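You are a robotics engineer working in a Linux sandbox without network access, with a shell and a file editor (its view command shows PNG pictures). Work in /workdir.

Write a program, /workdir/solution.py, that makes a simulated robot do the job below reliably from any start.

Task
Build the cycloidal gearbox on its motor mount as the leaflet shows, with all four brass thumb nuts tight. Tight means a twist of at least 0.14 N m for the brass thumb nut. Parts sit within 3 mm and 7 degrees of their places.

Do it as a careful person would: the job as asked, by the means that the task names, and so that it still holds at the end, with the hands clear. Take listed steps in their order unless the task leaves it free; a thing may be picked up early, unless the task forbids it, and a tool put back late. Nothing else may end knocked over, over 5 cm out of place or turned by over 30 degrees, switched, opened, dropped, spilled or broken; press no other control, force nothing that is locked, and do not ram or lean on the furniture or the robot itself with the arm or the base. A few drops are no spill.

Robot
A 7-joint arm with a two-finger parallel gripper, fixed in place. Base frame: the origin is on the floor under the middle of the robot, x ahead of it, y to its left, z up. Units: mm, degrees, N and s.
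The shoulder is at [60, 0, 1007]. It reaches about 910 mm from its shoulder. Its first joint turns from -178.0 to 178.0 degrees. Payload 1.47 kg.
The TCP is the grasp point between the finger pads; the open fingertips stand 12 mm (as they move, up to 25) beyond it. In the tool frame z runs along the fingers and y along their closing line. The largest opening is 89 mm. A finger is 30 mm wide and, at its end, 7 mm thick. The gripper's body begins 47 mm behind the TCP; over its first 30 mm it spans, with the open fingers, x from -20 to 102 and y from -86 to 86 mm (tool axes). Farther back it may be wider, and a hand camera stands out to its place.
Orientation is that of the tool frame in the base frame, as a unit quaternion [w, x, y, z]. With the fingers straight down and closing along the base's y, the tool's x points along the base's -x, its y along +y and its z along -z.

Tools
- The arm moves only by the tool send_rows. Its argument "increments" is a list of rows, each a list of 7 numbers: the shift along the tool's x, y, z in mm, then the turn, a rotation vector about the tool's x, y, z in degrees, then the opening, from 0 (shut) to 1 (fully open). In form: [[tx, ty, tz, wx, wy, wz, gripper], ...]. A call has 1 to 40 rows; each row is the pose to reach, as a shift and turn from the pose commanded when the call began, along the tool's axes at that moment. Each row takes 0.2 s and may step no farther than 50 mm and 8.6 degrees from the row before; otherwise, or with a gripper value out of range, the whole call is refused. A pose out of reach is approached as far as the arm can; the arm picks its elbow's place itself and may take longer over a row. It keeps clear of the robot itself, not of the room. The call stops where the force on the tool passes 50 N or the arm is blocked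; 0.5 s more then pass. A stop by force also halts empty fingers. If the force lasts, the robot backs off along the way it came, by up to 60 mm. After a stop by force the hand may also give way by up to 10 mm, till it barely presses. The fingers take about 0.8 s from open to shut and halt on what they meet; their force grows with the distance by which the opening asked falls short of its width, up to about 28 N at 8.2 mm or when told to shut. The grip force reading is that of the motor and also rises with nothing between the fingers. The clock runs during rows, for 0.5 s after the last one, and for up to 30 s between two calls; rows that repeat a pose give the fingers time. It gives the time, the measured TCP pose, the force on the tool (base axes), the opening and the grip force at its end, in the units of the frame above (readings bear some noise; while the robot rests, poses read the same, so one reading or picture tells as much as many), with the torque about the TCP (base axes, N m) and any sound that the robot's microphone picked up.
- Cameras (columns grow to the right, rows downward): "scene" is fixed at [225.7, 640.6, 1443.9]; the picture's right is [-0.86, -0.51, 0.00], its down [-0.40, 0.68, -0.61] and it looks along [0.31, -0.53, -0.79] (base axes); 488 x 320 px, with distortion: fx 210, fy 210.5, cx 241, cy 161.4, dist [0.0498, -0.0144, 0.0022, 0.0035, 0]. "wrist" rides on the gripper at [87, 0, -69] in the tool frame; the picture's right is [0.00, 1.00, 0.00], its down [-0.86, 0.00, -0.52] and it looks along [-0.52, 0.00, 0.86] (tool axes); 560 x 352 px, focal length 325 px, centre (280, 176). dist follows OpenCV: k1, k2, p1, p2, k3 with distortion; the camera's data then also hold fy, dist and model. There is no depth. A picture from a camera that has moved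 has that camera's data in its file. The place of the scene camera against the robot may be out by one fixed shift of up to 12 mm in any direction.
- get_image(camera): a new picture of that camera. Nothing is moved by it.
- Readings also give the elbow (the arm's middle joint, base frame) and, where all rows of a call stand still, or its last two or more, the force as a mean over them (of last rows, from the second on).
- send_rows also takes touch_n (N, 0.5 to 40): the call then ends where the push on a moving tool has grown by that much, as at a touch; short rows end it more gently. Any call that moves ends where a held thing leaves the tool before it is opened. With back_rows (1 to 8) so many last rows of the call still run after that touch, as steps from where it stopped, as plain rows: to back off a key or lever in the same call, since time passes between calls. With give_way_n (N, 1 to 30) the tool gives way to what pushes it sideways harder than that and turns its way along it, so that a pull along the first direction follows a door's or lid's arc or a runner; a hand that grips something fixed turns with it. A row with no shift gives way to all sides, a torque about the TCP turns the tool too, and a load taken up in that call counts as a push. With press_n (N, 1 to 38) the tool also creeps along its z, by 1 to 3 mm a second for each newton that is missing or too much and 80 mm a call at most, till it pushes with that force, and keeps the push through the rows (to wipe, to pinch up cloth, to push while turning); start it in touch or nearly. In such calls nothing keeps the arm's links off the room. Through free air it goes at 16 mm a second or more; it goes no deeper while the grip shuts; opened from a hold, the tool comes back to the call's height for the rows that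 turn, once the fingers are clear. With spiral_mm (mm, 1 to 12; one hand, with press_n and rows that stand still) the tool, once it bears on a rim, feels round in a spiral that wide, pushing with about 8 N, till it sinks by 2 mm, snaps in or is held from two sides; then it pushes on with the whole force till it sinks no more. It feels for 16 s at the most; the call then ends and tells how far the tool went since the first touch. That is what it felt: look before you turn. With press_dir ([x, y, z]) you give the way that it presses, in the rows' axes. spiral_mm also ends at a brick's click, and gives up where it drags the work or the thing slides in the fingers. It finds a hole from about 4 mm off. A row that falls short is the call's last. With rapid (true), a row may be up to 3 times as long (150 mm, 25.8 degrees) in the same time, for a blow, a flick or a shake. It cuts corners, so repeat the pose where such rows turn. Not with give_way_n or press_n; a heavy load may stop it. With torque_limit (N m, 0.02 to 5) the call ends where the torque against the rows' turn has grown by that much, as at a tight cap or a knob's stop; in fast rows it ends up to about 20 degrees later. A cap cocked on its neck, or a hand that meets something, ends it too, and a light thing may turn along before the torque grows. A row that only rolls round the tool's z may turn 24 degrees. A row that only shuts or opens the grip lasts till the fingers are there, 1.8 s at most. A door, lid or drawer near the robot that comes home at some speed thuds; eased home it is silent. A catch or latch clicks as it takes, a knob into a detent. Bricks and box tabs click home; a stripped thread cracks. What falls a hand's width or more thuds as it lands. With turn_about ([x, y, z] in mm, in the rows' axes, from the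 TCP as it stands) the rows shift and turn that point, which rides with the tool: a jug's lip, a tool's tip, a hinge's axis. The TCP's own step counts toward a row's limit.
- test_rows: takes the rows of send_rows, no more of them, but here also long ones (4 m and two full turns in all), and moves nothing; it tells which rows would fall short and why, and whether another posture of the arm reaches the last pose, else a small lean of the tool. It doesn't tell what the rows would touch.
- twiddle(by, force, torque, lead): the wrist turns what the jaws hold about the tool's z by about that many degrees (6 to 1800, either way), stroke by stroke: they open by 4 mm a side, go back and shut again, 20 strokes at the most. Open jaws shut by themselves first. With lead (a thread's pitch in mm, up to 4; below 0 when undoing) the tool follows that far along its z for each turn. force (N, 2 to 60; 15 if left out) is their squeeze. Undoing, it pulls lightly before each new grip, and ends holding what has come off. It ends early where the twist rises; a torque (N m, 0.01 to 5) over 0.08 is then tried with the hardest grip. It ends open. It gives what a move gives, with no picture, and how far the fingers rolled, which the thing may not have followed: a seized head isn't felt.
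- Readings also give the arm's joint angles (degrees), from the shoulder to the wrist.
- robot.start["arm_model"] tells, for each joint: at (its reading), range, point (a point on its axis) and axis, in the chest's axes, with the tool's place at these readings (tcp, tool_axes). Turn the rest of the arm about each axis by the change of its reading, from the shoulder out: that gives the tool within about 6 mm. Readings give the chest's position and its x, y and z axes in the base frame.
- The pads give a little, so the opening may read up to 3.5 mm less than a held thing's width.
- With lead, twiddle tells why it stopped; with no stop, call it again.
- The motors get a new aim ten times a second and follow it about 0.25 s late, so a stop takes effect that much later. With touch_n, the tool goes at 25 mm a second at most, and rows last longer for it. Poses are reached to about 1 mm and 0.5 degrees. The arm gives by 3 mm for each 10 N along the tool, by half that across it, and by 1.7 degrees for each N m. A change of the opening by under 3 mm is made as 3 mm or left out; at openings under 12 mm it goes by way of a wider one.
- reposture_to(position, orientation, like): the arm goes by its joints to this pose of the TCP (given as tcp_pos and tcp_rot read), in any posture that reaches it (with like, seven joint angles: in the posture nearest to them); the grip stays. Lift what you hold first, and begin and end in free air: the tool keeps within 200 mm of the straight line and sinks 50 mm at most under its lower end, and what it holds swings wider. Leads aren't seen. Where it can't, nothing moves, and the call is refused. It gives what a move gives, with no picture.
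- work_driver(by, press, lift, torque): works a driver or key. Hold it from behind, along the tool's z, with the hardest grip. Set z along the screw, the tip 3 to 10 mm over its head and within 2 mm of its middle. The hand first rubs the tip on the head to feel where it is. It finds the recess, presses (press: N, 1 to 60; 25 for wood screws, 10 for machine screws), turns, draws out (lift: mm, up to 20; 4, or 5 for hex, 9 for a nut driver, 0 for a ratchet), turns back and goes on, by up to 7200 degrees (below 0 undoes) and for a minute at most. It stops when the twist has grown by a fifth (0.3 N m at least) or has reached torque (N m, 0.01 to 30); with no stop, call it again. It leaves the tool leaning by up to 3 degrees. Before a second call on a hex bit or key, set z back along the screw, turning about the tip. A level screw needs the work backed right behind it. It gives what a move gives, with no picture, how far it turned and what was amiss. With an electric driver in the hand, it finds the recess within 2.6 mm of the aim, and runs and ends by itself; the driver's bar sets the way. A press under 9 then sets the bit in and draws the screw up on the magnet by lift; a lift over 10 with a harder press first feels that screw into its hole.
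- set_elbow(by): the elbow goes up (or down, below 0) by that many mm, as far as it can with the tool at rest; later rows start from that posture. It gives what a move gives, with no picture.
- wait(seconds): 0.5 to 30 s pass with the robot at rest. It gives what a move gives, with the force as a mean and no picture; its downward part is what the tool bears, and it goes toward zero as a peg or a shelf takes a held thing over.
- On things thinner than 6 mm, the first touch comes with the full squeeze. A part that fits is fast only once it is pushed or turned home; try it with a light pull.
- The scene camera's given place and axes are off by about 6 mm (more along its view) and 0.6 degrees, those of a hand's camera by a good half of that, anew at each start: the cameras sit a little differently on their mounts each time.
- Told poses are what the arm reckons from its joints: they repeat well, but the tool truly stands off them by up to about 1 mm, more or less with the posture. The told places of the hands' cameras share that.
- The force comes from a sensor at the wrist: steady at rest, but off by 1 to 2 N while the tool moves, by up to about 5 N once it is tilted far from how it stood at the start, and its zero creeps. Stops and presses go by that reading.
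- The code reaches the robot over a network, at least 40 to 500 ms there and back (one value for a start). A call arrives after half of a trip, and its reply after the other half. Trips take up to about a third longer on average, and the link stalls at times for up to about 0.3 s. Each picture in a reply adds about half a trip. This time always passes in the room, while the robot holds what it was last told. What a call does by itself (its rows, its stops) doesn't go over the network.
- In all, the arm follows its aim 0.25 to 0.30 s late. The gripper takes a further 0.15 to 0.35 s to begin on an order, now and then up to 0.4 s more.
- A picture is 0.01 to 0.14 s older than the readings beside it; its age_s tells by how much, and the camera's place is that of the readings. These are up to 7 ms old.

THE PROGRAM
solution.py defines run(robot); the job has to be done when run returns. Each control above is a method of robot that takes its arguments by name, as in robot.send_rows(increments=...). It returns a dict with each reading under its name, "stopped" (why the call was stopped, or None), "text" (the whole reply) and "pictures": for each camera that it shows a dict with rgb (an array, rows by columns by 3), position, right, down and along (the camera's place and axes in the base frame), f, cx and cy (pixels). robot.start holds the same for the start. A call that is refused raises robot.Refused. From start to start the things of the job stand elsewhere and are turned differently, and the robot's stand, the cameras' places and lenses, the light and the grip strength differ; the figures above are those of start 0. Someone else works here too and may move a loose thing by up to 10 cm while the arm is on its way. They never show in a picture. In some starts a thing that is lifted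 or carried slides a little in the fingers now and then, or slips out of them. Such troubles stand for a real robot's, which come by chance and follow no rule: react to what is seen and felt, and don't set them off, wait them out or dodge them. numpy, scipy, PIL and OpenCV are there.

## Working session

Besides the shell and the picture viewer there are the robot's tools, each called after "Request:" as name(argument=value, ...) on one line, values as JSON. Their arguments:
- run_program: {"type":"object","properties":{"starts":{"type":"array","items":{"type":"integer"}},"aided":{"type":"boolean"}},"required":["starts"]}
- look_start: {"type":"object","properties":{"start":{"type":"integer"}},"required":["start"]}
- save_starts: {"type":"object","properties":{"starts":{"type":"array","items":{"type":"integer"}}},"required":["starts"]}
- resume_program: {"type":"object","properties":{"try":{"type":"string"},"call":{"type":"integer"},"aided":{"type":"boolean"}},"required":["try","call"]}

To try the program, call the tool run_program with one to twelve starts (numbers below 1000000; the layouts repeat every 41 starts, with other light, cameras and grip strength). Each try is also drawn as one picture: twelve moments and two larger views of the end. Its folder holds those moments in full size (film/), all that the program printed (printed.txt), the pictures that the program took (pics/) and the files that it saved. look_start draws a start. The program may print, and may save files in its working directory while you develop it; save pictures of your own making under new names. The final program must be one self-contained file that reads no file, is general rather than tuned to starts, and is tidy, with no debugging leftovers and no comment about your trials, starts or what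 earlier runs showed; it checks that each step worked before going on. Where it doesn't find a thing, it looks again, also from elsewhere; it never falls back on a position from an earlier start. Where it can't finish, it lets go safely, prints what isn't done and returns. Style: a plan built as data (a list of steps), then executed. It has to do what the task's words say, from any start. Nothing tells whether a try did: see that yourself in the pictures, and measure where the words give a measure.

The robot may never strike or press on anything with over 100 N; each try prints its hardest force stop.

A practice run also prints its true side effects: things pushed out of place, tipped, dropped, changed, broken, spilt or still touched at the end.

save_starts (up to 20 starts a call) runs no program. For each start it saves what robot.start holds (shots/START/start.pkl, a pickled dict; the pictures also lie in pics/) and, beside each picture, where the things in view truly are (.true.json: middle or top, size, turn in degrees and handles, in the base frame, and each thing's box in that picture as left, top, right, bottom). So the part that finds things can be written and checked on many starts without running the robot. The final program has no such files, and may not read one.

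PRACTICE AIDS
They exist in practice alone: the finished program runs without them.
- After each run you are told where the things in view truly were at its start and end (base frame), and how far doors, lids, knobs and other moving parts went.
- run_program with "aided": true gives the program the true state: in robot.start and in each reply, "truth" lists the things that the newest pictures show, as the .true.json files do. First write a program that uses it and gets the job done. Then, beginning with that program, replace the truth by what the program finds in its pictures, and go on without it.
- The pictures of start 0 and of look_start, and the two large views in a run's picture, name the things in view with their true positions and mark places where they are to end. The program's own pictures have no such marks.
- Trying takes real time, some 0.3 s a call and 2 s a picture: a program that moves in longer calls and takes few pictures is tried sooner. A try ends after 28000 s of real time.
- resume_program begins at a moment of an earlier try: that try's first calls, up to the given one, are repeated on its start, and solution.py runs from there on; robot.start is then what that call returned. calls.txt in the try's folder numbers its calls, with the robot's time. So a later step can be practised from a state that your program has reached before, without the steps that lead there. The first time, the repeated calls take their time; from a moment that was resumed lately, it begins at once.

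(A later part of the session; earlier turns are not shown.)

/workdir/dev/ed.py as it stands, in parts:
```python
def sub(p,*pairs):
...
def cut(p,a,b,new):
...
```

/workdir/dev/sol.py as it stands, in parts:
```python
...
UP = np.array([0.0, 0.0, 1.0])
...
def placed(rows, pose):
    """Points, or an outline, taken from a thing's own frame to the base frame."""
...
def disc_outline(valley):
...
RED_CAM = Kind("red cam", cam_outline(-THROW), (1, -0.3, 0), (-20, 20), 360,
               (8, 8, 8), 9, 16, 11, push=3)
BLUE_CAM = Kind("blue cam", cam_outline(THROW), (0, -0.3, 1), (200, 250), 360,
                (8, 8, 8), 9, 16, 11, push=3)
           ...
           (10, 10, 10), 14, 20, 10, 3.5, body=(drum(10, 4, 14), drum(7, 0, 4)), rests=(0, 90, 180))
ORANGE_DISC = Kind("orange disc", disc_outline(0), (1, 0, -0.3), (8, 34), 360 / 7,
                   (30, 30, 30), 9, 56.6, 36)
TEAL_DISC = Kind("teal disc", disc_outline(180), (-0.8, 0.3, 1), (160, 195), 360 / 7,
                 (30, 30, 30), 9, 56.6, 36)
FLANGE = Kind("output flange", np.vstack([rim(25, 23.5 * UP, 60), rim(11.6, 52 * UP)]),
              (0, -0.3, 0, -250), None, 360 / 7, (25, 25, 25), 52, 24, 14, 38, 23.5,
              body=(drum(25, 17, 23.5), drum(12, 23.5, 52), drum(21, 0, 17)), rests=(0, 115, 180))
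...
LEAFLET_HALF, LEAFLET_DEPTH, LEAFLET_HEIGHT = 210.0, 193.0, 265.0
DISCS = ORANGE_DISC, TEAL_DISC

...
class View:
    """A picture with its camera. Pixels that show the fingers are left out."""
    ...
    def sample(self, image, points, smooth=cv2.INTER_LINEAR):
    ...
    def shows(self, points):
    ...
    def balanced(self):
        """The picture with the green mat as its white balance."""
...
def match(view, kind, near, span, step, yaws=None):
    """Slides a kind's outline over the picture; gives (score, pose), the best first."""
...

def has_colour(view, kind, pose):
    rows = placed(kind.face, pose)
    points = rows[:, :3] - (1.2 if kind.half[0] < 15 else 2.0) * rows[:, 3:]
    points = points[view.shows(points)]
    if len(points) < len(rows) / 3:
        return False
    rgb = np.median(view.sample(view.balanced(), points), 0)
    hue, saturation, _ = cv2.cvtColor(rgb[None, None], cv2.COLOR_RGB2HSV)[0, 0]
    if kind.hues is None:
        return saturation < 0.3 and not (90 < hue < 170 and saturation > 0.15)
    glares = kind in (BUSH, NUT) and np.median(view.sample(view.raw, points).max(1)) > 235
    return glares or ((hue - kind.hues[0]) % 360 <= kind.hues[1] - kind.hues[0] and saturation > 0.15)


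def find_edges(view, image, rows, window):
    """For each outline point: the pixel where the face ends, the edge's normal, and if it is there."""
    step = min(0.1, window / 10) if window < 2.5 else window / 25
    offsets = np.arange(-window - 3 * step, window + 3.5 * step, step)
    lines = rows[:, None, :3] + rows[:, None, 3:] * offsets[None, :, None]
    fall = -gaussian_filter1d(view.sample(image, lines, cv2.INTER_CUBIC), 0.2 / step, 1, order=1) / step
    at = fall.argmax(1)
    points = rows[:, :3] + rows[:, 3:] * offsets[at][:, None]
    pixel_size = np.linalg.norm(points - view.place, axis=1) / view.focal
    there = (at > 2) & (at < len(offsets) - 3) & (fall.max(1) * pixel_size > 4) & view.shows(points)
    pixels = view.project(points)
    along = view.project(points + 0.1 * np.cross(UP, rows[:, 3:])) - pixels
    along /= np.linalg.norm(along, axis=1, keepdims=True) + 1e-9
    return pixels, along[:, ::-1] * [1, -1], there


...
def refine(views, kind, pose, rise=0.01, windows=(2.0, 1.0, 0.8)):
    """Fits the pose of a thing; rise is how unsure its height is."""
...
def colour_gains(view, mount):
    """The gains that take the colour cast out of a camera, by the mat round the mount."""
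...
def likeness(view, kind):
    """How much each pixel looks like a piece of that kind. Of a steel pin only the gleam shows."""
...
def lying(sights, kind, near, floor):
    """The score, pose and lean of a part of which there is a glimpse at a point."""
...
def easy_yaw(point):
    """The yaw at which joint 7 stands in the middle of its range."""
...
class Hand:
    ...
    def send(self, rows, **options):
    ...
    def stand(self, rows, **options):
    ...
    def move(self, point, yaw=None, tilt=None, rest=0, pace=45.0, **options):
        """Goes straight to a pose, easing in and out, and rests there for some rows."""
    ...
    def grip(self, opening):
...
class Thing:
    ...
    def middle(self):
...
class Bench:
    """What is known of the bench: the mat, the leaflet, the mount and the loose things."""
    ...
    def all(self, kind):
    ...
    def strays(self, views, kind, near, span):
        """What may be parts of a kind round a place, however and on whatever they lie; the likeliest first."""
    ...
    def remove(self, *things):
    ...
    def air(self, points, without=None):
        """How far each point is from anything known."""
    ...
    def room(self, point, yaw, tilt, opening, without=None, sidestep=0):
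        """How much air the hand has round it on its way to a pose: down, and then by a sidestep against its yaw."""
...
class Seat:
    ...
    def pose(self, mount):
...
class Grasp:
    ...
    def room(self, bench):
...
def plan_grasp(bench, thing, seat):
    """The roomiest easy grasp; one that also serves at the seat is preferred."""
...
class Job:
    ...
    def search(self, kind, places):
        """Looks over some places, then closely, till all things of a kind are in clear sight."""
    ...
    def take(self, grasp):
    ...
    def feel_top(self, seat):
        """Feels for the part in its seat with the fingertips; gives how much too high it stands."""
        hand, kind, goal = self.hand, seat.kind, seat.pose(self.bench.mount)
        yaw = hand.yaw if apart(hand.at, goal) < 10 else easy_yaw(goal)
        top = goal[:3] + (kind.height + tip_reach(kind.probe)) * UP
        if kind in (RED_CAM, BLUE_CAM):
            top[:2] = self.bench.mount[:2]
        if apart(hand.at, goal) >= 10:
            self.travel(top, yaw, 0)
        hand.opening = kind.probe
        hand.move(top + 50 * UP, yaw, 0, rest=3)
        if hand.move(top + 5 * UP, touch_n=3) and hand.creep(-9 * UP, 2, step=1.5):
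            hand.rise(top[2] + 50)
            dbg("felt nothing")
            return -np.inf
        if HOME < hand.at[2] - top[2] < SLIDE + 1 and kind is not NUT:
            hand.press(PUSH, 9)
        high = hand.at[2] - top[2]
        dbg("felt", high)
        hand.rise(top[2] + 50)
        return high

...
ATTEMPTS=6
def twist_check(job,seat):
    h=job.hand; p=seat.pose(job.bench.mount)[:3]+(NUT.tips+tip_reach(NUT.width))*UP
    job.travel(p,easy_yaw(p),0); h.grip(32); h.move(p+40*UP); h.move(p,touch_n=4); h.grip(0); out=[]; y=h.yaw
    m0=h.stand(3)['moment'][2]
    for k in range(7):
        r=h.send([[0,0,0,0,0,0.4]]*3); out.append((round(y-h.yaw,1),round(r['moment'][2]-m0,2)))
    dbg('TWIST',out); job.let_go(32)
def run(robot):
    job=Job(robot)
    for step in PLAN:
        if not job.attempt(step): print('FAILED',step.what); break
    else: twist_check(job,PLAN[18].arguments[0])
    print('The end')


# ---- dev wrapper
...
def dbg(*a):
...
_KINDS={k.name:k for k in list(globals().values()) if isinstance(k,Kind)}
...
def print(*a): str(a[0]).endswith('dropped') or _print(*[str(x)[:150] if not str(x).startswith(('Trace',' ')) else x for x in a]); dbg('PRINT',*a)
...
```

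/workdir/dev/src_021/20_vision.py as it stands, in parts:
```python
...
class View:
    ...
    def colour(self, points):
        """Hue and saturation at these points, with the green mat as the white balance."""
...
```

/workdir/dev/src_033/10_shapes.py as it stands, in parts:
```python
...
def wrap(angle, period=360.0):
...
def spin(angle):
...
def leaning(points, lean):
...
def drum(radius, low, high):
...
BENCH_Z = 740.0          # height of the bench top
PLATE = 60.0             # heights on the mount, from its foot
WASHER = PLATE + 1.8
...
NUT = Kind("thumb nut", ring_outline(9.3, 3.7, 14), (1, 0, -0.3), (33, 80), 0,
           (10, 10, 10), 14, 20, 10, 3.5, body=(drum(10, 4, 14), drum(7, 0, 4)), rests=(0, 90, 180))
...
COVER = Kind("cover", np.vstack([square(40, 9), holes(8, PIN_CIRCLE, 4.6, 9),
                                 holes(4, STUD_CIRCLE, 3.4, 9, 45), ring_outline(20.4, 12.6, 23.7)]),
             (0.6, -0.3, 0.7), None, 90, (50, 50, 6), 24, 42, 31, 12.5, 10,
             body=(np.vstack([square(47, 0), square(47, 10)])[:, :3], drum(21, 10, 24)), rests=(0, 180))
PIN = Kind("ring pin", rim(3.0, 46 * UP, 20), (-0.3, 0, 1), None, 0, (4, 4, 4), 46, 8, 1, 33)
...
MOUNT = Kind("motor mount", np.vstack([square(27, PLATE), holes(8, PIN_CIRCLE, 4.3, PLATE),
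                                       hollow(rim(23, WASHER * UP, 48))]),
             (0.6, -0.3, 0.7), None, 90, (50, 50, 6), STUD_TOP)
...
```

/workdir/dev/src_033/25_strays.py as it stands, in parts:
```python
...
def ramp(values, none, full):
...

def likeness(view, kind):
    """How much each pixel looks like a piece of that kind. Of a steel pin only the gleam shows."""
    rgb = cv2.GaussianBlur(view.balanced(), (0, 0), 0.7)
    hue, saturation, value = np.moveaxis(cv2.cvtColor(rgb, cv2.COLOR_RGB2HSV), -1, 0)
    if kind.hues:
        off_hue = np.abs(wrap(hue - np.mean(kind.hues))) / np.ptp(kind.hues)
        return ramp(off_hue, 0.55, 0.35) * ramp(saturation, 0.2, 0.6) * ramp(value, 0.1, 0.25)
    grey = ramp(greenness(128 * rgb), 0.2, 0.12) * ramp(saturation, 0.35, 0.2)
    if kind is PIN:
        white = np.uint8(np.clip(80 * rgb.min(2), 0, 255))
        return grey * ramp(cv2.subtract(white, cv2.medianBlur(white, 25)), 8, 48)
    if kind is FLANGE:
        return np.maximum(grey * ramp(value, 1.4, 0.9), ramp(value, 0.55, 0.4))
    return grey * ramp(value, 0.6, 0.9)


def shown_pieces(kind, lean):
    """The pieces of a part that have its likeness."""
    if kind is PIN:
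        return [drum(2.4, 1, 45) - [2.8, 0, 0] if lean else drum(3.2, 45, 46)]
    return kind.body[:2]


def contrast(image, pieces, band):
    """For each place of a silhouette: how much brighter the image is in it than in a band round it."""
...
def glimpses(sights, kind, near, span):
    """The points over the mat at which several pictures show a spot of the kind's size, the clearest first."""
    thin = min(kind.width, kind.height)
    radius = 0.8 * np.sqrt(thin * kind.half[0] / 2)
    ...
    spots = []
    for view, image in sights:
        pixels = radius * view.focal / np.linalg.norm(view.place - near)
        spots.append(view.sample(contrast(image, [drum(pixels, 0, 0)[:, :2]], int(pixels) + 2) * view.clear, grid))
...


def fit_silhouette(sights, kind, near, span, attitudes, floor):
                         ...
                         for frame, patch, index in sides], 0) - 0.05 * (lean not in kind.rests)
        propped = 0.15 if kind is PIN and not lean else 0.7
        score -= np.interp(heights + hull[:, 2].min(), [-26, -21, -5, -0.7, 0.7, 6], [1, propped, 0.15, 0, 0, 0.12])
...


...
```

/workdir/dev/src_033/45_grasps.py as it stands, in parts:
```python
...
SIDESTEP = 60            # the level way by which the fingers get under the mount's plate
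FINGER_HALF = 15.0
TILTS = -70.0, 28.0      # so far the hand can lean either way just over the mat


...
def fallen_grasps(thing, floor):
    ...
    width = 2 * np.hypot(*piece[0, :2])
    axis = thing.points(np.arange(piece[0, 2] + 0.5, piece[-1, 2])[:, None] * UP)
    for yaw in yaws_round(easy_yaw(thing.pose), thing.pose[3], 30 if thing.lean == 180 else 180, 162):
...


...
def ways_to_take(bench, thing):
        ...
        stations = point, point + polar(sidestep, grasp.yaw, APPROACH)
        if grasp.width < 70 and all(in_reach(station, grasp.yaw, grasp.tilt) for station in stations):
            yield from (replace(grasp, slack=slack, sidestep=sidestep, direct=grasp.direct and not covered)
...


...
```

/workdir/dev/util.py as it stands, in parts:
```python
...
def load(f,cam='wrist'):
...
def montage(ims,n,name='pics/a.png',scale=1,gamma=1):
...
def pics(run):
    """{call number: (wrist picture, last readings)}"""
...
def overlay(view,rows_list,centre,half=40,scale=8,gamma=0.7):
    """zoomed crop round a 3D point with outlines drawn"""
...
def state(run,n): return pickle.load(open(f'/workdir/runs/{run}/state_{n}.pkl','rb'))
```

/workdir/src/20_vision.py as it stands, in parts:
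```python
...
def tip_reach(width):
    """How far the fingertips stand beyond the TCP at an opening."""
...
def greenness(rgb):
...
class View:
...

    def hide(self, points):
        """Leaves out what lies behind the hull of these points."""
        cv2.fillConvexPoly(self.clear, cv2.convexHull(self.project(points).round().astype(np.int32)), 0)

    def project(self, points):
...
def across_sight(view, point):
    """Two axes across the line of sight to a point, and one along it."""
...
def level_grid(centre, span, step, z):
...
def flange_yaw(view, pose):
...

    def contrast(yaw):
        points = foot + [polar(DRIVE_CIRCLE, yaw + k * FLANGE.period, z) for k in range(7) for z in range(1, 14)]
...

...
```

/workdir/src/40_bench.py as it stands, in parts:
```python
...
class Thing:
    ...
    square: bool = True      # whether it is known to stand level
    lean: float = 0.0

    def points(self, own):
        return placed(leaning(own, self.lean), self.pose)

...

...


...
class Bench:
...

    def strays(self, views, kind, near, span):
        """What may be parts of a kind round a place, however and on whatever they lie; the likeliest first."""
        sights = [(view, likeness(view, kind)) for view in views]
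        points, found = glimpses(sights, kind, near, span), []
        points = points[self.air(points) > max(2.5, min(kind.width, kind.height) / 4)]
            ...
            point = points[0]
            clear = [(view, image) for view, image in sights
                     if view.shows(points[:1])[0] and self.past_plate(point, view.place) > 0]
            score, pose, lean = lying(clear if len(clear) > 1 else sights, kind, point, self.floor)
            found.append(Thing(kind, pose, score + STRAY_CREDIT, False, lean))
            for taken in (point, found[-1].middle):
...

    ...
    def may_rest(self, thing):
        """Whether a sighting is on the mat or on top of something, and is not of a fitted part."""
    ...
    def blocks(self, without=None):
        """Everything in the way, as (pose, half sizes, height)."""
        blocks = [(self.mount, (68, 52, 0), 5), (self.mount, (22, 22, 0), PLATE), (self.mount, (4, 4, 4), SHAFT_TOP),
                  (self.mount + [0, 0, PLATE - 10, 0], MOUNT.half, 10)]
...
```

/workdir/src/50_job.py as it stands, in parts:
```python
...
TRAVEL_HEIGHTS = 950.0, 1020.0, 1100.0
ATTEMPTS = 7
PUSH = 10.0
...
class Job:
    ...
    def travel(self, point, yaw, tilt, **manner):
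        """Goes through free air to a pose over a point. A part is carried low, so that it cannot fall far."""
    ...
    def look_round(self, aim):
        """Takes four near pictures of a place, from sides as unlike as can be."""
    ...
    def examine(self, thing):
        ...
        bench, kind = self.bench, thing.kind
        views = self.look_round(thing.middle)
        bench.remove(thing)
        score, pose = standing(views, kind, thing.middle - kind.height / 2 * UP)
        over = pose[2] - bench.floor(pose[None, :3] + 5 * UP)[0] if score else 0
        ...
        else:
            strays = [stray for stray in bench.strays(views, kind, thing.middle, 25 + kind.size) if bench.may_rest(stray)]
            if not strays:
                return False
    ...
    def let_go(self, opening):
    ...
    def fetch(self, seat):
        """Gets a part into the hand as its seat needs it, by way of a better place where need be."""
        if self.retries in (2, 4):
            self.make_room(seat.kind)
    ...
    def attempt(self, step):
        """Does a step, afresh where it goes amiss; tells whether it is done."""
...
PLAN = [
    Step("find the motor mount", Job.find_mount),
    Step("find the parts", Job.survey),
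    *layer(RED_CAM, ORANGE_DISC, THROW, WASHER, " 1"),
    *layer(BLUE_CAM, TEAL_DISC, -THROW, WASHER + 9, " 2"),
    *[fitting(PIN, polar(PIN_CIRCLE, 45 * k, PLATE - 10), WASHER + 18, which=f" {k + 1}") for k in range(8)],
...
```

View /workdir/pics/a.png

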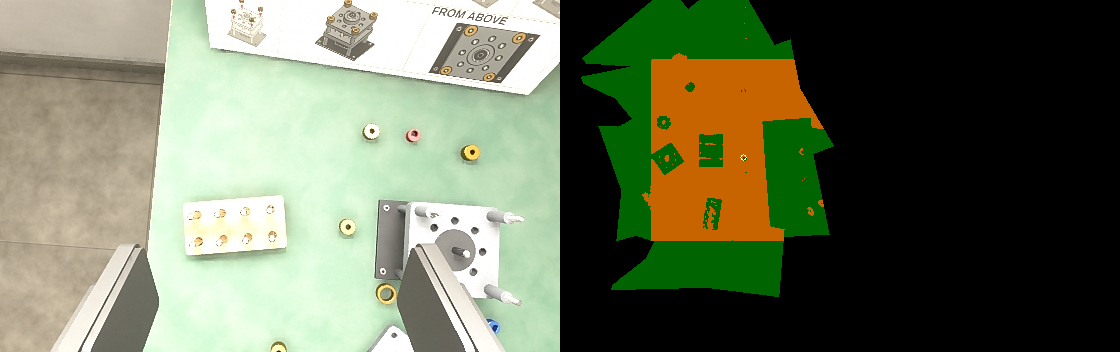

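```bash
cd /workdir && cat > /tmp/a.py <<'EOF'
import sys; sys.path.insert(0,'/workdir/dev')
from util import *
import sol as S
run='038_start1038'; P=pics(run); st=state(run,37); M=st['bench']['mount']
gains=S.colour_gains(S.View(P[4][0],width=88.8),M)
ims=[]
for kind,c,half in ((S.RED_CAM,(773,-120),15),(S.ORANGE_DISC,(449,-262),30),(S.RACK,(644,99),60),(S.BLUE_CAM,(540,-230),15)):
  c=np.r_[c,M[2]]; k=0; o=[]
  for n in sorted(P):
    if not 24<n<173 or k>=8: continue
    v=S.View(P[n][0],st['lens'],88.8,gains)
    if v.shows(S.placed(kind.outline,np.r_[c,0])[:,:3]).mean()>0.9:
        h=S.match(v,kind,c,10,1.0)[:1]; k+=1
        o.append([(n,round(float(s),2),bool(S.has_colour(v,kind,p))) for s,p in h])
        v.rgb=v.raw; ims.append(overlay(v,[],c+5*S.UP,half,60//half,1))
  print(kind.name,o); ims+=[ims[0]*0]*(8-k)
montage(ims,8)
EOF
python3 /tmp/a.py
```

```text
red cam [[(29, 0.78, False)], [(31, 0.74, False)], [(33, 0.77, False)], [(45, 0.74, False)], [(47, 0.78, False)], [(49, 0.73, False)], [(109, 0.74, False)], [(114, 0.78, False)]]
orange disc [[(27, 0.6, False)], [(35, 0.81, False)], [(37, 0.75, False)], [(39, 0.7, False)], [(41, 0.49, False)], [(43, 0.82, False)], [(52, 0.79, False)], [(60, 0.63, False)]]
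pin rack [[(27, 0.71, False)], [(29, 0.73, False)], [(37, 0.54, False)], [(41, 0.72, False)], [(47, 0.73, False)], [(75, 0.56, False)], [(134, 0.68, False)], [(138, 0.46, False)]]
blue cam [[(27, 0.8, True)], [(35, 0.86, True)], [(37, 0.85, True)], [(39, 0.85, True)], [(41, 0.82, True)], [(43, 0.84, False)], [(52, 0.87, True)], [(56, 0.87, False)]]
```

View /workdir/pics/a.png

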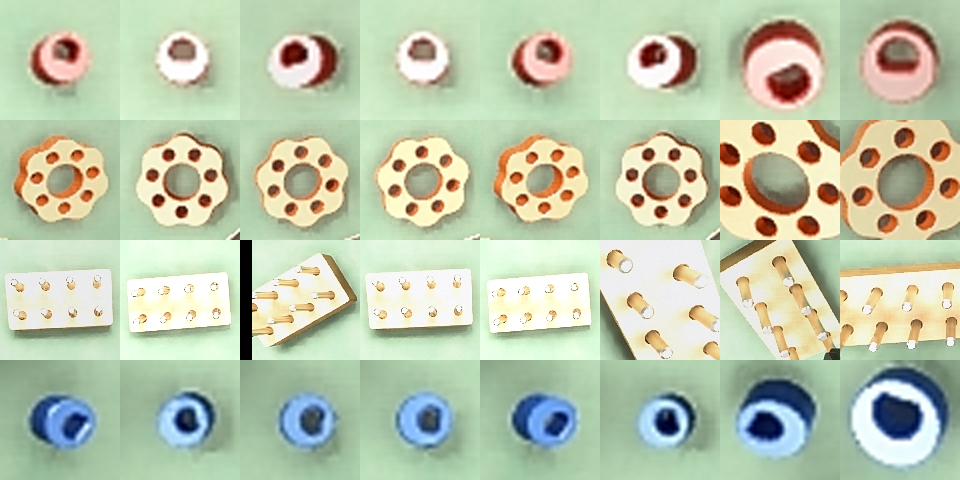

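```bash
cd /workdir && cp dev/sol.py dev/sol_old.py && cat > /tmp/e1.py <<'EOF'
import sys; sys.path.insert(0,'/workdir/dev')
from ed import *
cut('20_vision.py','def has_colour','def find_edges','''def has_colour(view, kind, pose):
    """Whether the main face has the kind's colour. A cam or disc whose face glares is told by its walls."""
    rows, image = placed(kind.face, pose), view.balanced()
    points = rows[:, :3] - (1.2 if kind.half[0] < 15 else 2.0) * rows[:, 3:]
    points = points[view.shows(points)]
    if len(points) < len(rows) / 3:
        return False
    if is_coloured(view.sample(image, points), kind):
        return True
    if kind is FLANGE or np.median(view.sample(view.raw, points).max(1)) < 225:
        return False
    walls = view.sample(image, np.vstack([rows[:, :3] - depth * UP for depth in (3, 6)]))
    richest = walls[np.argsort(walls.min(1) / (walls.max(1) + 0.01))[:len(walls) // 6]]
    return kind not in CAMS + DISCS or is_coloured(richest, kind)


def is_coloured(pixels, kind):
    hue, saturation, _ = cv2.cvtColor(np.median(pixels, 0)[None, None], cv2.COLOR_RGB2HSV)[0, 0]
    if kind.hues is None:
        return saturation < 0.3 and not (90 < hue < 170 and saturation > 0.15)
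    return (hue - kind.hues[0]) % 360 <= kind.hues[1] - kind.hues[0] and saturation > 0.15


''')
sub('10_shapes.py','DISCS = ORANGE_DISC, TEAL_DISC','CAMS, DISCS = (RED_CAM, BLUE_CAM), (ORANGE_DISC, TEAL_DISC)',
 'disc_outline(0), (1, 0, -0.3)','disc_outline(0), (0.9, 0.4, -0.3)')
sub('50_job.py','kind in (RED_CAM, BLUE_CAM)','kind in CAMS')
EOF
python3 /tmp/e1.py && ./build.sh && python3 /tmp/a.py && cat > /tmp/b.py <<'EOF'
import sys,re; sys.path.insert(0,'/workdir/dev')
from util import *
import sol as S, sol_old as O
# orange disc old shade against new, in the measuring and in-hand pictures
for f in sorted(glob.glob('/workdir/runs/033*/log.txt')):
    run=f.split('/')[3]; log=open(f).read()
    m=re.search(r'step 4 fit orange(.*?)--- step 5',log,re.S)
    if not m: continue
    n,p=re.findall(r'@(\d+) A Up \[([^\]]*)\]',m[1])[-1]; p=np.array(p.split(),float)
    P=pics(run); st=pickle.load(open(sorted(glob.glob(f'/workdir/runs/{run}/state_[34]?.pkl'))[0],'rb')); g=S.colour_gains(S.View(P[min(P)][0],width=88.8),st['bench']['mount']); o=[]
    for X in (O,S):
        v=X.View(P[int(n)][0],st['lens'],88.8,g); s,q=X.match(v,X.ORANGE_DISC,p[:3],14,1.0)[0]; o.append((round(float(s),2),(X.refine([v],X.ORANGE_DISC,q)[0]-p).round(2)[[0,1,3]]))
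    print(run[4:],o)
run='038_start1038'; P=pics(run); st=state(run,37); M=st['bench']['mount']; g=S.colour_gains(S.View(P[4][0],width=88.8),M)
for n in (29,75,134,138):
    v=S.View(P[n][0],st['lens'],88.8,g); r=S.refine([v],S.RACK,S.match(v,S.RACK,np.r_[644,99,M[2]],10,1.0)[0][1])[0]
    print(n,[round(float(max([s for s,_ in S.match(v,S.PIN,S.placed(h,r),3,0.5)],default=0)),2) for h in S.RACK_HOLES])
EOF
python3 /tmp/b.py; for r in 1056 1075; do awk '/step 16 /,0' runs/038_start$r/log.txt | grep -v "^   #" | awk '/@(652|576) DROP/,0' | cut -c1-150 | head -14; done; python3 dev/last.py 038_start1056:524,-12,763:653:700 038_start1075:507,262,763:577:640
```

```text
red cam [[(29, 0.78, True)], [(31, 0.74, False)], [(33, 0.77, True)], [(45, 0.74, False)], [(47, 0.78, True)], [(49, 0.73, True)], [(109, 0.74, True)], [(114, 0.78, True)]]
orange disc [[(27, 0.83, True)], [(35, 0.87, True)], [(37, 0.86, True)], [(39, 0.85, True)], [(41, 0.81, True)], [(43, 0.88, True)], [(52, 0.88, True)], [(60, 0.83, True)]]
pin rack [[(27, 0.71, True)], [(29, 0.73, True)], [(37, 0.54, True)], [(41, 0.72, True)], [(47, 0.73, True)], [(75, 0.56, True)], [(134, 0.68, True)], [(138, 0.46, True)]]
blue cam [[(27, 0.8, True)], [(35, 0.86, True)], [(37, 0.85, True)], [(39, 0.85, True)], [(41, 0.82, True)], [(43, 0.84, True)], [(52, 0.87, True)], [(56, 0.87, True)]]
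start36 [(0.92, array([-0.02, -0.  ,  0.  ])), (0.93, array([-0.01,  0.  , -0.01]))]
start38 [(0.9, array([ 0.01, -0.01, -0.04])), (0.91, array([-0.  , -0.  ,  0.02]))]
start41 [(0.9, array([-0., -0., -0.])), (0.91, array([-0.03, -0.02,  0.01]))]
start42 [(0.92, array([ 0.01, -0.  , -0.02])), (0.93, array([-0.,  0., -0.]))]
start43 [(0.91, array([-0.  , -0.  ,  0.01])), (0.92, array([0.  , 0.  , 0.02]))]
start44 [(0.9, array([-0.01, -0.02, -0.01])), (0.91, array([-0.02, -0.01, -0.01]))]
start45 [(0.91, array([-0.03,  0.01,  0.04])), (0.92, array([0.  , 0.01, 0.02]))]
start46 [(0.92, array([ 0.  ,  0.01, -0.03])), (0.93, array([-0.01,  0.01, -0.06]))]
start47 [(0.92, array([-0.  ,  0.  , -0.01])), (0.93, array([-0.01, -0.01,  0.02]))]
start48 [(0.92, array([-0.  ,  0.01, -0.01])), (0.92, array([-0.  ,  0.01, -0.03]))]
start49 [(0.88, array([0.02, 0.01, 0.01])), (0.89, array([ 0.02, -0.11,  0.11]))]
29 [0.76, 0.69, 0.63, 0.61, 0.75, 0.72, 0.67, 0.57]
75 [0.65, 0.57, 0.54, 0.0, 0.67, 0.66, 0.7, 0.76]
134 [0.6, 0.56, 0.6, 0.0, 0.73, 0.68, 0.7, 0.0]
138 [0.0, 0.0, 0.0, 0.0, 0.0, 0.0, 0.0, 0.0]
@652 DROP output flange 0.0 [498.6 -67.9 929.7] -> [524, -12, 763]t105
@652 PRINT fit output flange: dropped
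@658 felt nothing
@691 search [('output', 115, 566, -5, 767, 0.57)]
@915 search [('output', 115, 518, -20, 761, 0.59)]
@934 standing 0.0 None 0
@967 search [('output', 115, 566, -5, 767, 0.58)]
@967 search [('output', 115, 566, -5, 767, 0.58)]
@983 standing 0.0 None 0
@1022 search [('output', 115, 566, -5, 767, 0.54)]
@1022 search [('output', 115, 566, -5, 767, 0.54)]
@1041 standing 0.0 None 0
@1077 search []
@1077 search []
@576 DROP output flange 0.0 [592.6 277.3 929.1] -> [507, 262, 763]t104
@576 PRINT fit output flange: dropped
@582 felt nothing
@600 search [('output', 115, 507, 260, 761, 0.69)]
@616 standing 0.0 None 0
@652 search [('output', 115, 507, 260, 761, 0.64)]
@871 search [('output', 39, 548, 593, 773, 0.61)]
@889 standing 0.0 None 0
@889 lying 0.6 [551.16 588.62 764.41] 134.0 84
@889 PRINT fit output flange: the hand cannot get at the output flange
@889 search [('output', 84, 551, 588, 764, 1.0)]
@917 standing 0.0 None 0
@917 lying 0.6 [552.55 588.67 764.46] 136.0 86
@917 PRINT fit output flange: the hand cannot get at the output flange
```

View /workdir/pics/a.png

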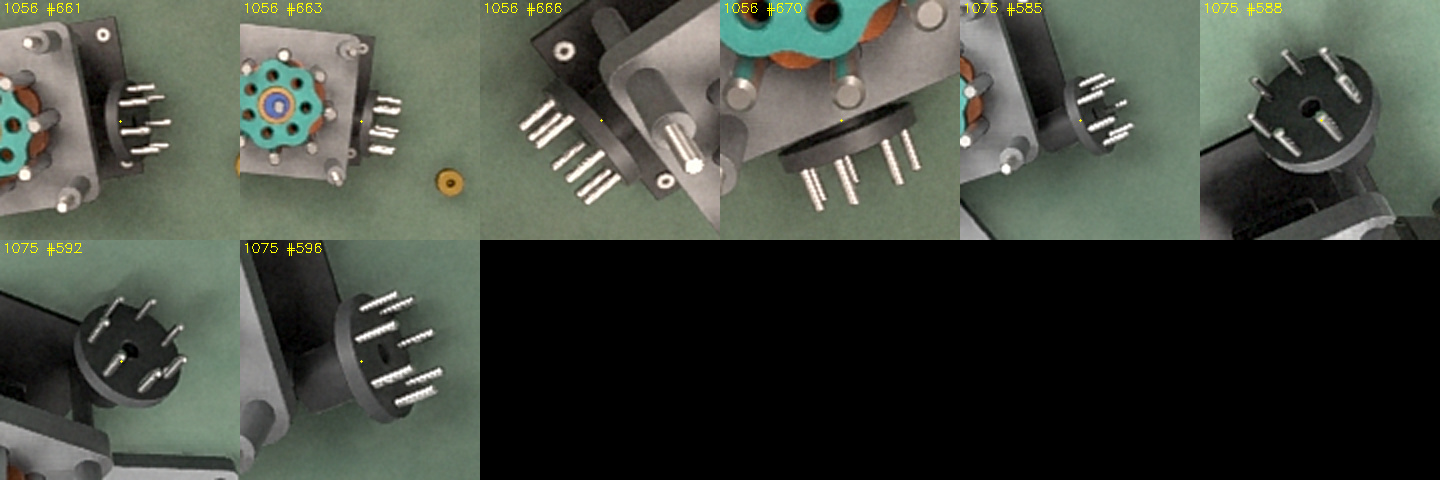

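```bash
cd /workdir && cat dev/cases.py | head -40; cat > dev/live.py <<'EOF'
# helpers: rebuild the bench and views of a run
import sys,re; sys.path.insert(0,'/workdir/dev')
from util import *
import sol as S
def world(run):
    f=max(glob.glob(f'/workdir/runs/{run}/state_*.pkl'),key=lambda f:int(f.split('_')[-1][:-4])); st=pickle.load(open(f,'rb'))
    b=S.Bench(st['bench']['mount']); b.__dict__.update(st['bench'])
    for n in('things','built'): setattr(b,n,[S.Thing(S._KINDS[a],p,c) for a,p,c in st['bench'][n]])
    b.tried=[]; P=pics(run); g=S.colour_gains(S.View(P[min(P)][0],width=88.8),b.mount)
    return b,lambda lo,hi:[S.View(P[n][0],st['lens'],88.8,g) for n in sorted(P) if lo<=n<=hi]
def fmt(t): return f"{t.score:.2f} {t.middle.round()} y{t.pose[3]:.0f} l{t.lean}"
EOF
cat > /tmp/c.py <<'EOF'
import sys; sys.path.insert(0,'/workdir/dev')
from live import *
ims=[]
for run,c,spans in (('038_start1056',(524,-12,763),((662,676),(916,934))),('038_start1075',(507,262,763),((586,600),(601,616)))):
    b,V=world(run); b.remove(*b.all(S.FLANGE)); b.fallen={S.FLANGE}; c=np.array(c,float)
    for sp in spans:
        vs=V(*sp); F=b.strays(vs,S.FLANGE,c,100); print(run,len(vs),[fmt(t) for t in F])
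        sights=b.sights(vs,S.FLANGE) if hasattr(b,'sights') else [(v,S.likeness(v,S.FLANGE)) for v in vs]
        s,p,l=S.lying(sights,S.FLANGE,c,b.floor); t=S.Thing(S.FLANGE,p,s+.17,False,l); print('   at truth',fmt(t),b.air(t.points(np.vstack(S.FLANGE.body[:2]))).min().round(1),end=' ')
        try: g=S.plan_grasp(b,t,None); print('G',g.tilt,g.righting,g.room(b),g.sidestep)
        except S.Trouble as e: print('NOGRASP')
        for v,im in sights:
            ims.append(overlay(v,[],c,60,1,0.6)); v.rgb=np.dstack([im*255]*3); ims.append(overlay(v,[np.c_[t.points(S.FLANGE.hull),S.FLANGE.hull][::2]],c,60,1,1))
montage(ims,8)
EOF
python3 /tmp/c.py
```

```text
import sys,os; sys.path.insert(0,'/workdir/dev')
from util import *; from drops import drops; import sol as S
def bench_at(run,n):
    ns=sorted(int(f.split('_')[-1][:-4]) for f in glob.glob(f'/workdir/runs/{run}/state_*.pkl')); st=state(run,min(k for k in ns if k>=n))
    b=S.Bench(st['bench']['mount']); b.__dict__.update(st['bench'])
    for k in('things','built'): setattr(b,k,[S.Thing(S._KINDS[a],p,c) for a,p,c in st['bench'][k] if not (k=='built' and p[2]==740)])
    return b,st['lens']
def build(pref):
    out=[]; last=None
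    for d in drops(pref):
        if d['tilt'] is None: continue
        if d['run']!=last: L=rec(d['run']); last=d['run']
        P=[(r['n'],r['pictures']['wrist'],r.get('truth')) for n,k,r in L if n=='get_image' and r['n']>=d['n']-2 and 'wrist' in r['pictures']][:7]
        d['pics']=[P[0][1]]+[p for _,p,_ in P[2:]]; d['truth']=list({(t['name'],*t['centre']):t for _,_,T in P for t in T or []}.values()); out.append(d)
    pickle.dump(out,open(f'/workdir/dev/cases_{pref}.pkl','wb'))
def cases(name,pref='028'):
    f=f'/workdir/dev/cases_{pref}.pkl'
    if not os.path.exists(f): build(pref)
    out=[d for d in pickle.load(open(f,'rb')) if d['name']==name]
    for d in out:
        d['bench'],lens=bench_at(d['run'],d['n']); d['views']=[S.View(p,lens,88.8) for p in d['pics']]
    return out
if __name__=='__main__':
    C=cases(sys.argv[1]); print([(i,int(d['crel'][2]),int(d['tilt'])) for i,d in enumerate(C)])
    ims=[]
    for i in map(int,sys.argv[2].split(',')):
        for v in C[i]['views']: ims.append(overlay(v,[np.r_[C[i]['c'],0,0,0][None]],C[i]['c'],half=48,scale=2,gamma=0.9))
        cv2.putText(ims[-6],str(i),(2,12),0,0.45,(255,255,0))
    montage(ims,6)
038_start1056 4 []
   at truth 0.48 [525. -11. 767.] y90 l115 0.4 G 0 0.0 12.363691491827353 -60
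038_start1056 4 []
   at truth 0.47 [517. -15. 772.] y-4 l0 1.3 G 0 0.0 8.129854491151988 60
038_start1075 4 ['0.68 [508. 260. 761.] y146 l115']
   at truth 0.67 [508. 260. 761.] y146 l115 -2.4 G 0 0.0 7.252128559536914 -60
038_start1075 4 []
   at truth 0.56 [510. 259. 766.] y-6 l0 6.0 G 0 0.0 13.527481672391506 -60
```

View /workdir/pics/a.png

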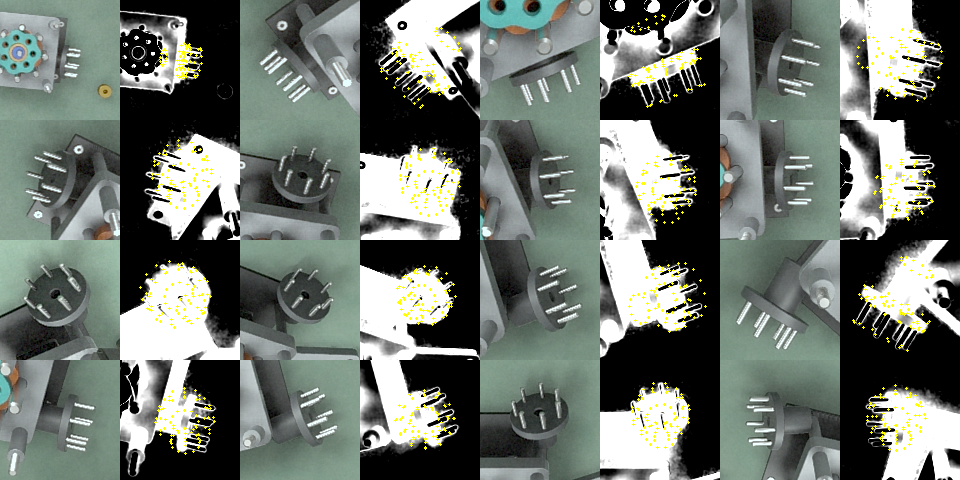

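```bash
cd /workdir && python3 dev/chk.py "output flange" cover; cat > /tmp/e1.py <<'EOF'
import sys; sys.path.insert(0,'/workdir/dev')
from ed import *
cut('25_strays.py','def likeness','def contrast','''def likeness(view, kind):
    """For each of a kind's shown pieces: how much each pixel looks like it. Of steel pins only the gleam shows."""
    rgb = cv2.GaussianBlur(view.balanced(), (0, 0), 0.7)
    hue, saturation, value = np.moveaxis(cv2.cvtColor(rgb, cv2.COLOR_RGB2HSV), -1, 0)
    if kind.hues:
        off_hue = np.abs(wrap(hue - np.mean(kind.hues))) / np.ptp(kind.hues)
        return [ramp(off_hue, 0.55, 0.35) * ramp(saturation, 0.2, 0.6) * ramp(value, 0.1, 0.25)]
    grey = ramp(greenness(128 * rgb), 0.2, 0.12) * ramp(saturation, 0.35, 0.2)
    white = np.uint8(np.clip(80 * rgb.min(2), 0, 255))
    gleam = grey * ramp(cv2.subtract(white, cv2.medianBlur(white, 25)), 8, 48)
    if kind is FLANGE:
        return [np.maximum(grey * ramp(value, 1.4, 0.9), ramp(value, 0.55, 0.4)), GLEAM * gleam]
    return [gleam if kind is PIN else grey * ramp(value, 0.6, 0.9)]


def shown_pieces(kind, lean):
    """The pieces of a part that show, in groups that look alike."""
    if kind is PIN:
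        return [[drum(2.4, 1, 45) - [2.8, 0, 0] if lean else drum(3.2, 45, 46)]]
    return [kind.body[:2], [drum(21, 0, 13)]] if kind is FLANGE and lean else [kind.body[:2]]


GLEAM, DULL = 1.0, 0.5
''')
sub('25_strays.py','    for view, image in sights:\n        pixels = radius','    for view, (image, *_) in sights:\n        pixels = radius')
cut('25_strays.py','    for view, image in sights:\n        frame = across','        propped =','''    for view, images in sights:
        frame = across_sight(view, near)
        grid = near + level_grid((0, 0), 1.8 * span + 1.7 * kind.size, step, 0) @ frame
        x, y, _ = np.round(shifts @ frame.T / step).astype(int).T + len(grid) // 2
        sides.append((frame[:2].T / step, [view.sample(image, grid) for image in images], y * len(grid) + x))
    for yaw, lean in attitudes:
        (hull,), *groups = [[leaning(piece - kind.height / 2 * UP, lean) @ spin(yaw).T for piece in group]
                            for group in ([kind.hull], *shown_pieces(kind, lean))]
        score = sum(contrast(patch, [piece @ frame for piece in group], max(4, int(3 / step))).take(index)
                    for frame, patches, index in sides for patch, group in zip(patches, groups))
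        score = score / len(sides) - 0.05 * (lean not in kind.rests)
''')
sub('40_bench.py','''        sights = [(view, likeness(view, kind)) for view in views]
''','''        sights = self.sights(views, kind)
''','''            clear = [(view, image) for view, image in sights
''','''            clear = [(view, images) for view, images in sights
''','''    def strays(self''','''    def sights(self, views, kind):
        """The views, each with its likeness to a kind. Where the grey mount shows, a grey part is in doubt."""
        sights = [(view, likeness(view, kind)) for view in views]
        for view, (image, *_) in sights if kind in (FLANGE, COVER) else ():
            most = np.ones_like(image)
            for half, z in ((BASE_HALF, BASE_HEIGHT), (MOUNT.half, PLATE)):
                corners = product((-half[0], half[0]), (-half[1], half[1]), (z - 10, z))
                view.paint(most, placed(list(corners), self.mount), DULL)
            np.minimum(image, most, out=image)
        return sights

    def strays(self''','(self.mount, (68, 52, 0), 5)','(self.mount, BASE_HALF, BASE_HEIGHT)')
sub('10_shapes.py','PLATE = 60.0 ','BASE_HALF, BASE_HEIGHT = (68, 52, 0), 5.0\nPLATE = 60.0 ')
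sub('20_vision.py','''    def hide(self, points):
        """Leaves out what lies behind the hull of these points."""
        cv2.fillConvexPoly(self.clear, cv2.convexHull(self.project(points).round().astype(np.int32)), 0)
''','''    def paint(self, image, points, value):
        cv2.fillConvexPoly(image, cv2.convexHull(self.project(points).round().astype(np.int32)), value)

    def hide(self, points):
        """Leaves out what lies behind the hull of these points."""
        self.paint(self.clear, points, 0)
''')
EOF
python3 /tmp/e1.py && ./build.sh && for p in "1.0 1.0" "1.0 0.5" "1.5 0.5" "1.5 0.35"; do set -- $p; echo "== $p"; sed "s/^ims=\[\]/S.GLEAM,S.DULL=$1,$2; ims=[]/" /tmp/c.py | python3 - | cut -c1-150; done; python3 dev/chk.py "output flange" cover
```

```text
0:t12 MISS/0.69 | 1:t0 0.80 G0,0,43,w24,s0 | 2:t12 MISS/0.66 | 3:t0 0.93 G0,0,16,w24,s0 | 4:t0 0.70 G0,0,21,w24,s0 | 5:t11 MISS/0.65 | 6:t0 MISS/0.61 | 7:t0 MISS | 8:t115 0.87 G20,-90,17,w50,s0
0:t5 0.87 G0,0,14,w42,s0 | 1:t0 MISS/0.68 | 2:t35 MISS/0.58 | 3:t180 0.88 NOGRASP | 4:t0 0.72 NOGRASP | 5:t0 0.90 G0,0,63,w42,s0 | 6:t180 0.84 NOGRASP | 7:t0 0.74/0.74 NOGRASP | 8:t9 0.83/0.80 G0,0,15,w42,s-60 | 9:t0 0.91 G0,0,21,w42,s0
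== 1.0 1.0
038_start1056 4 ['0.65 [532.  -9. 767.] y78 l115']
   at truth 0.73 [525.  -9. 767.] y90 l115 0.4 G 0 0.0 11.372768743485466 -60
== 1.0 0.5
038_start1056 4 ['0.64 [524. -11. 767.] y90 l115']
   at truth 0.64 [524. -12. 766.] y90 l115 -1.0 G 0 0.0 10.920916388077558 -60
== 1.5 0.5
038_start1056 4 ['0.76 [524. -11. 766.] y90 l115', '0.64 [532.  -9. 767.] y76 l115']
   at truth 0.77 [524. -11. 766.] y90 l115 -1.0 G 0 0.0 10.920916388077558 -60
== 1.5 0.35
038_start1056 4 ['0.74 [524. -10. 767.] y90 l115', '0.74 [524. -11. 766.] y90 l115', '0.65 [522.  -9. 770.] y96 l84']
   at truth 0.75 [524. -12. 766.] y90 l115 -1.0 G 0 0.0 10.920916388077558 -60
0:t12 MISS/0.57 | 1:t0 0.80/0.67 G0,0,43,w24,s0 | 2:t12 MISS | 3:t0 0.93/0.60 G0,0,16,w24,s0 | 4:t0 MISS/0.71 | 5:t11 MISS | 6:t0 MISS | 7:t0 MISS/0.66 | 8:t115 1.06 G20,-90,13,w50,s0
0:t5 0.86 G0,0,14,w42,s0 | 1:t0 0.72/0.72 G0,0,4,w42,s-60 | 2:t35 MISS/0.58 | 3:t180 0.88 NOGRASP | 4:t0 0.58/0.58 NOGRASP | 5:t0 0.90 G0,0,63,w42,s0 | 6:t180 0.84 NOGRASP | 7:t0 0.60 NOGRASP | 8:t9 0.81/0.81 G0,0,15,w42,s-60 | 9:t0 0.91 G0,0,21,w42,s0/workdir/dev/sol.py:198: RuntimeWarning: invalid value encountered in sqrt
  return float(np.sqrt(55 ** 2 - (width / 2 - 9) ** 2) - 29.9)
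Traceback (most recent call last):
  File "<stdin>", line 13, in <module>
  File "/workdir/dev/util.py", line 41, in overlay
    im=np.pad(view.rgb,((200,200),(200,200),(0,0)))[c[1]+200-half:c[1]+200+half,c[0]+200-half:c[0]+200+half]
       ~~~~~~^^^^^^^^^^^^^^^^^^^^^^^^^^^^^^^^^^^^^^
numpy._core._exceptions._ArrayMemoryError: Unable to allocate 4.28 GiB for an array with shape (910, 752, 1680) and data type float32
Traceback (most recent call last):
  File "<stdin>", line 13, in <module>
  File "/workdir/dev/util.py", line 41, in overlay
    im=np.pad(view.rgb,((200,200),(200,200),(0,0)))[c[1]+200-half:c[1]+200+half,c[0]+200-half:c[0]+200+half]
       ~~~~~~^^^^^^^^^^^^^^^^^^^^^^^^^^^^^^^^^^^^^^
numpy._core._exceptions._ArrayMemoryError: Unable to allocate 4.28 GiB for an array with shape (910, 752, 1680) and data type float32
Traceback (most recent call last):
  File "<stdin>", line 13, in <module>
  File "/workdir/dev/util.py", line 41, in overlay
    im=np.pad(view.rgb,((200,200),(200,200),(0,0)))[c[1]+200-half:c[1]+200+half,c[0]+200-half:c[0]+200+half]
       ~~~~~~^^^^^^^^^^^^^^^^^^^^^^^^^^^^^^^^^^^^^^
numpy._core._exceptions._ArrayMemoryError: Unable to allocate 4.28 GiB for an array with shape (910, 752, 1680) and data type float32
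Traceback (most recent call last):
  File "<stdin>", line 13, in <module>
  File "/workdir/dev/util.py", line 41, in overlay
    im=np.pad(view.rgb,((200,200),(200,200),(0,0)))[c[1]+200-half:c[1]+200+half,c[0]+200-half:c[0]+200+half]
       ~~~~~~^^^^^^^^^^^^^^^^^^^^^^^^^^^^^^^^^^^^^^
numpy._core._exceptions._ArrayMemoryError: Unable to allocate 4.28 GiB for an array with shape (910, 752, 1680) and data type float32
/workdir/dev/sol.py:199: RuntimeWarning: invalid value encountered in sqrt
  return float(np.sqrt(55 ** 2 - (width / 2 - 9) ** 2) - 29.9)
```

```bash
cd /workdir && python3 - <<'EOF'
s=open('/tmp/c.py').read()
s=s[:s.index('        for v,im in sights')]
s=s.replace("print(run,len(vs),[fmt(t) for t in F])","print([fmt(t) for t in F[:2]],end='')").replace("g.room(b),","round(g.room(b)),")
open('/tmp/c.py','w').write(s)
import sys; sys.path.insert(0,'/workdir/dev')
from ed import *
cut('40_bench.py','    def sights(self','    def strays','''    def sights(self, views, kind):
        """The views, each with its likeness to a kind. Over the mount's dark base, the dark flange is in doubt."""
        sights = [(view, likeness(view, kind)) for view in views]
        base = placed(np.array(list(product((-1, 1), (-1, 1), (0, 1)))) * BASE, self.mount)
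        for view, (image, *_) in sights if kind is FLANGE else ():
            view.paint(image, base, DULL)
        return sights

''')
sub('40_bench.py','(self.mount, BASE_HALF, BASE_HEIGHT)','(self.mount, (*BASE[:2], 0), BASE[2])')
sub('10_shapes.py','BASE_HALF, BASE_HEIGHT = (68, 52, 0), 5.0\n','BASE = 68.0, 52.0, 5.0   # half length, half width and height of the mount\'s base\n')
EOF
./build.sh; for p in "1.3 1.0" "1.3 0.5" "1.3 0.3"; do set -- $p; echo "== $p"; sed "s/^ims=\[\]/S.GLEAM,S.DULL=$1,$2; ims=[]/" /tmp/c.py | python3 - 2>&1| cut -c1-170; done
```

```text
== 1.3 1.0
['0.72 [525.  -9. 767.] y90 l115', '0.57 [536.  -8. 768.] y94 l115']   at truth 0.75 [524.  -9. 769.] y90 l95 -0.7 G 0 0.0 12 -60
['0.63 [516. -18. 763.] y164 l115']   at truth 0.63 [515. -18. 762.] y164 l115 -1.7 NOGRASP
['0.87 [508. 260. 761.] y146 l115']   at truth 0.86 [508. 260. 761.] y144 l115 -2.4 G 0 0.0 7 -60
['0.80 [505. 262. 761.] y148 l115']   at truth 0.80 [505. 261. 761.] y150 l115 -2.4 G 0 0.0 7 -60
== 1.3 0.5
['0.69 [524. -11. 766.] y90 l115']   at truth 0.70 [524. -12. 766.] y90 l115 -1.0 G 0 0.0 11 -60
[]   at truth 0.55 [525. -24. 766.] y-6 l180 0.3 G 0 -65.0 14 -60
['0.85 [508. 260. 761.] y146 l115']   at truth 0.83 [508. 260. 761.] y144 l115 -2.4 G 0 0.0 7 -60
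['0.78 [507. 260. 761.] y148 l115']   at truth 0.78 [507. 259. 761.] y152 l115 -2.4 G 0 0.0 7 -60
== 1.3 0.3
['0.67 [524. -11. 766.] y90 l115']   at truth 0.69 [524. -12. 766.] y90 l115 -1.0 G 0 0.0 11 -60
[]   at truth 0.55 [525. -24. 766.] y-2 l180 0.3 G 0 -65.0 14 -60
['0.84 [508. 259. 761.] y148 l115', '0.81 [507. 258. 760.] y154 l115']   at truth 0.82 [508. 259. 761.] y148 l115 -2.4 G 0 0.0 7 -60
['0.78 [506. 260. 761.] y152 l115']   at truth 0.78 [507. 259. 761.] y152 l115 -2.4 G 0 0.0 7 -60
```

```bash
cd /workdir && python3 - <<'EOF'
import sys; sys.path.insert(0,'/workdir/dev')
from ed import *
cut('40_bench.py','    def sights(self','    def strays','')
sub('40_bench.py','sights = self.sights(views, kind)','sights = [(view, likeness(view, kind)) for view in views]',
 '(self.mount, (*BASE[:2], 0), BASE[2])','(self.mount, (68, 52, 0), 5)',
 '    lean: float = 0.0\n','    lean: float = 0.0\n    views: tuple = ()        # the pictures in which a fallen thing was found\n',
 'False, lean))','False, lean, tuple(views)))')
sub('10_shapes.py','BASE = 68.0, 52.0, 5.0   # half length, half width and height of the mount\'s base\n','')
sub('20_vision.py','''    def paint(self, image, points, value):
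        cv2.fillConvexPoly(image, cv2.convexHull(self.project(points).round().astype(np.int32)), value)

''','','''        self.paint(self.clear, points, 0)
''','''        cv2.fillConvexPoly(self.clear, cv2.convexHull(self.project(points).round().astype(np.int32)), 0)
''')
sub('25_strays.py','GLEAM, DULL = 1.0, 0.5\n','','GLEAM * gleam','1.3 * gleam')
sub('50_job.py','''            strays = [stray for stray in bench.strays(views, kind, thing.middle, 25 + kind.size) if bench.may_rest(stray)]
''','''            strays = list(filter(bench.may_rest, bench.strays([*views, *earlier], kind, thing.middle, 25 + kind.size)))
''','''        views = self.look_round(thing.middle)
        bench.remove(thing)
''','''        views, earlier, thing.views = self.look_round(thing.middle), thing.views, ()
        bench.remove(thing)
''','ATTEMPTS = 7','ATTEMPTS = 10','self.retries in (2, 4)','self.retries in (3, 5, 7)')
sub('45_grasps.py','''    axis = thing.points(np.arange''','''    if width > WIDEST:
        return
    axis = thing.points(np.arange''','if grasp.width < 70 and all(','if all(','FINGER_HALF = 15.0\n','FINGER_HALF = 15.0\nWIDEST = 70.0\n')
open('dev/t_twist.py','w').write('''
def twist_check(job,seat):
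    h=job.hand; p=seat.pose(job.bench.mount)[:3]+(NUT.tips+tip_reach(NUT.width))*UP
    job.travel(p,easy_yaw(p),0); h.grip(32); h.move(p+40*UP); h.move(p,touch_n=4); h.grip(0); out=[]; y=h.yaw
    m0=h.stand(3)['moment'][2]
    r=h.send([[0,0,0,0,0,0.5*k] for k in range(1,41)],torque_limit=0.16); r2=h.stand(3)
    dbg('TWIST',y-h.yaw,r['moment'][2]-m0,r2['moment'][2]-m0,r['stopped']); job.let_go(32)
def run(robot):
    job=Job(robot)
    for step in PLAN:
        if not job.attempt(step): print('FAILED',step.what); break
    else:
        for k in (18,21): twist_check(job,PLAN[k].arguments[0])
        print('built')
''')
EOF
./build.sh dev/t_twist.py; python3 /tmp/c.py | cut -c1-100
```

```text
['0.71 [532.  -9. 767.] y78 l115']   at truth 0.81 [525.  -9. 767.] y90 l115 0.4 G 0 0.0 11 -60
['0.63 [516. -16. 767.] y160 l115']   at truth 0.64 [515. -17. 767.] y162 l115 0.3 NOGRASP
['0.87 [508. 260. 761.] y146 l115']   at truth 0.86 [508. 260. 761.] y144 l115 -2.4 G 0 0.0 7 -60
['0.80 [505. 262. 761.] y148 l115']   at truth 0.80 [505. 261. 761.] y150 l115 -2.4 G 0 0.0 7 -60
```

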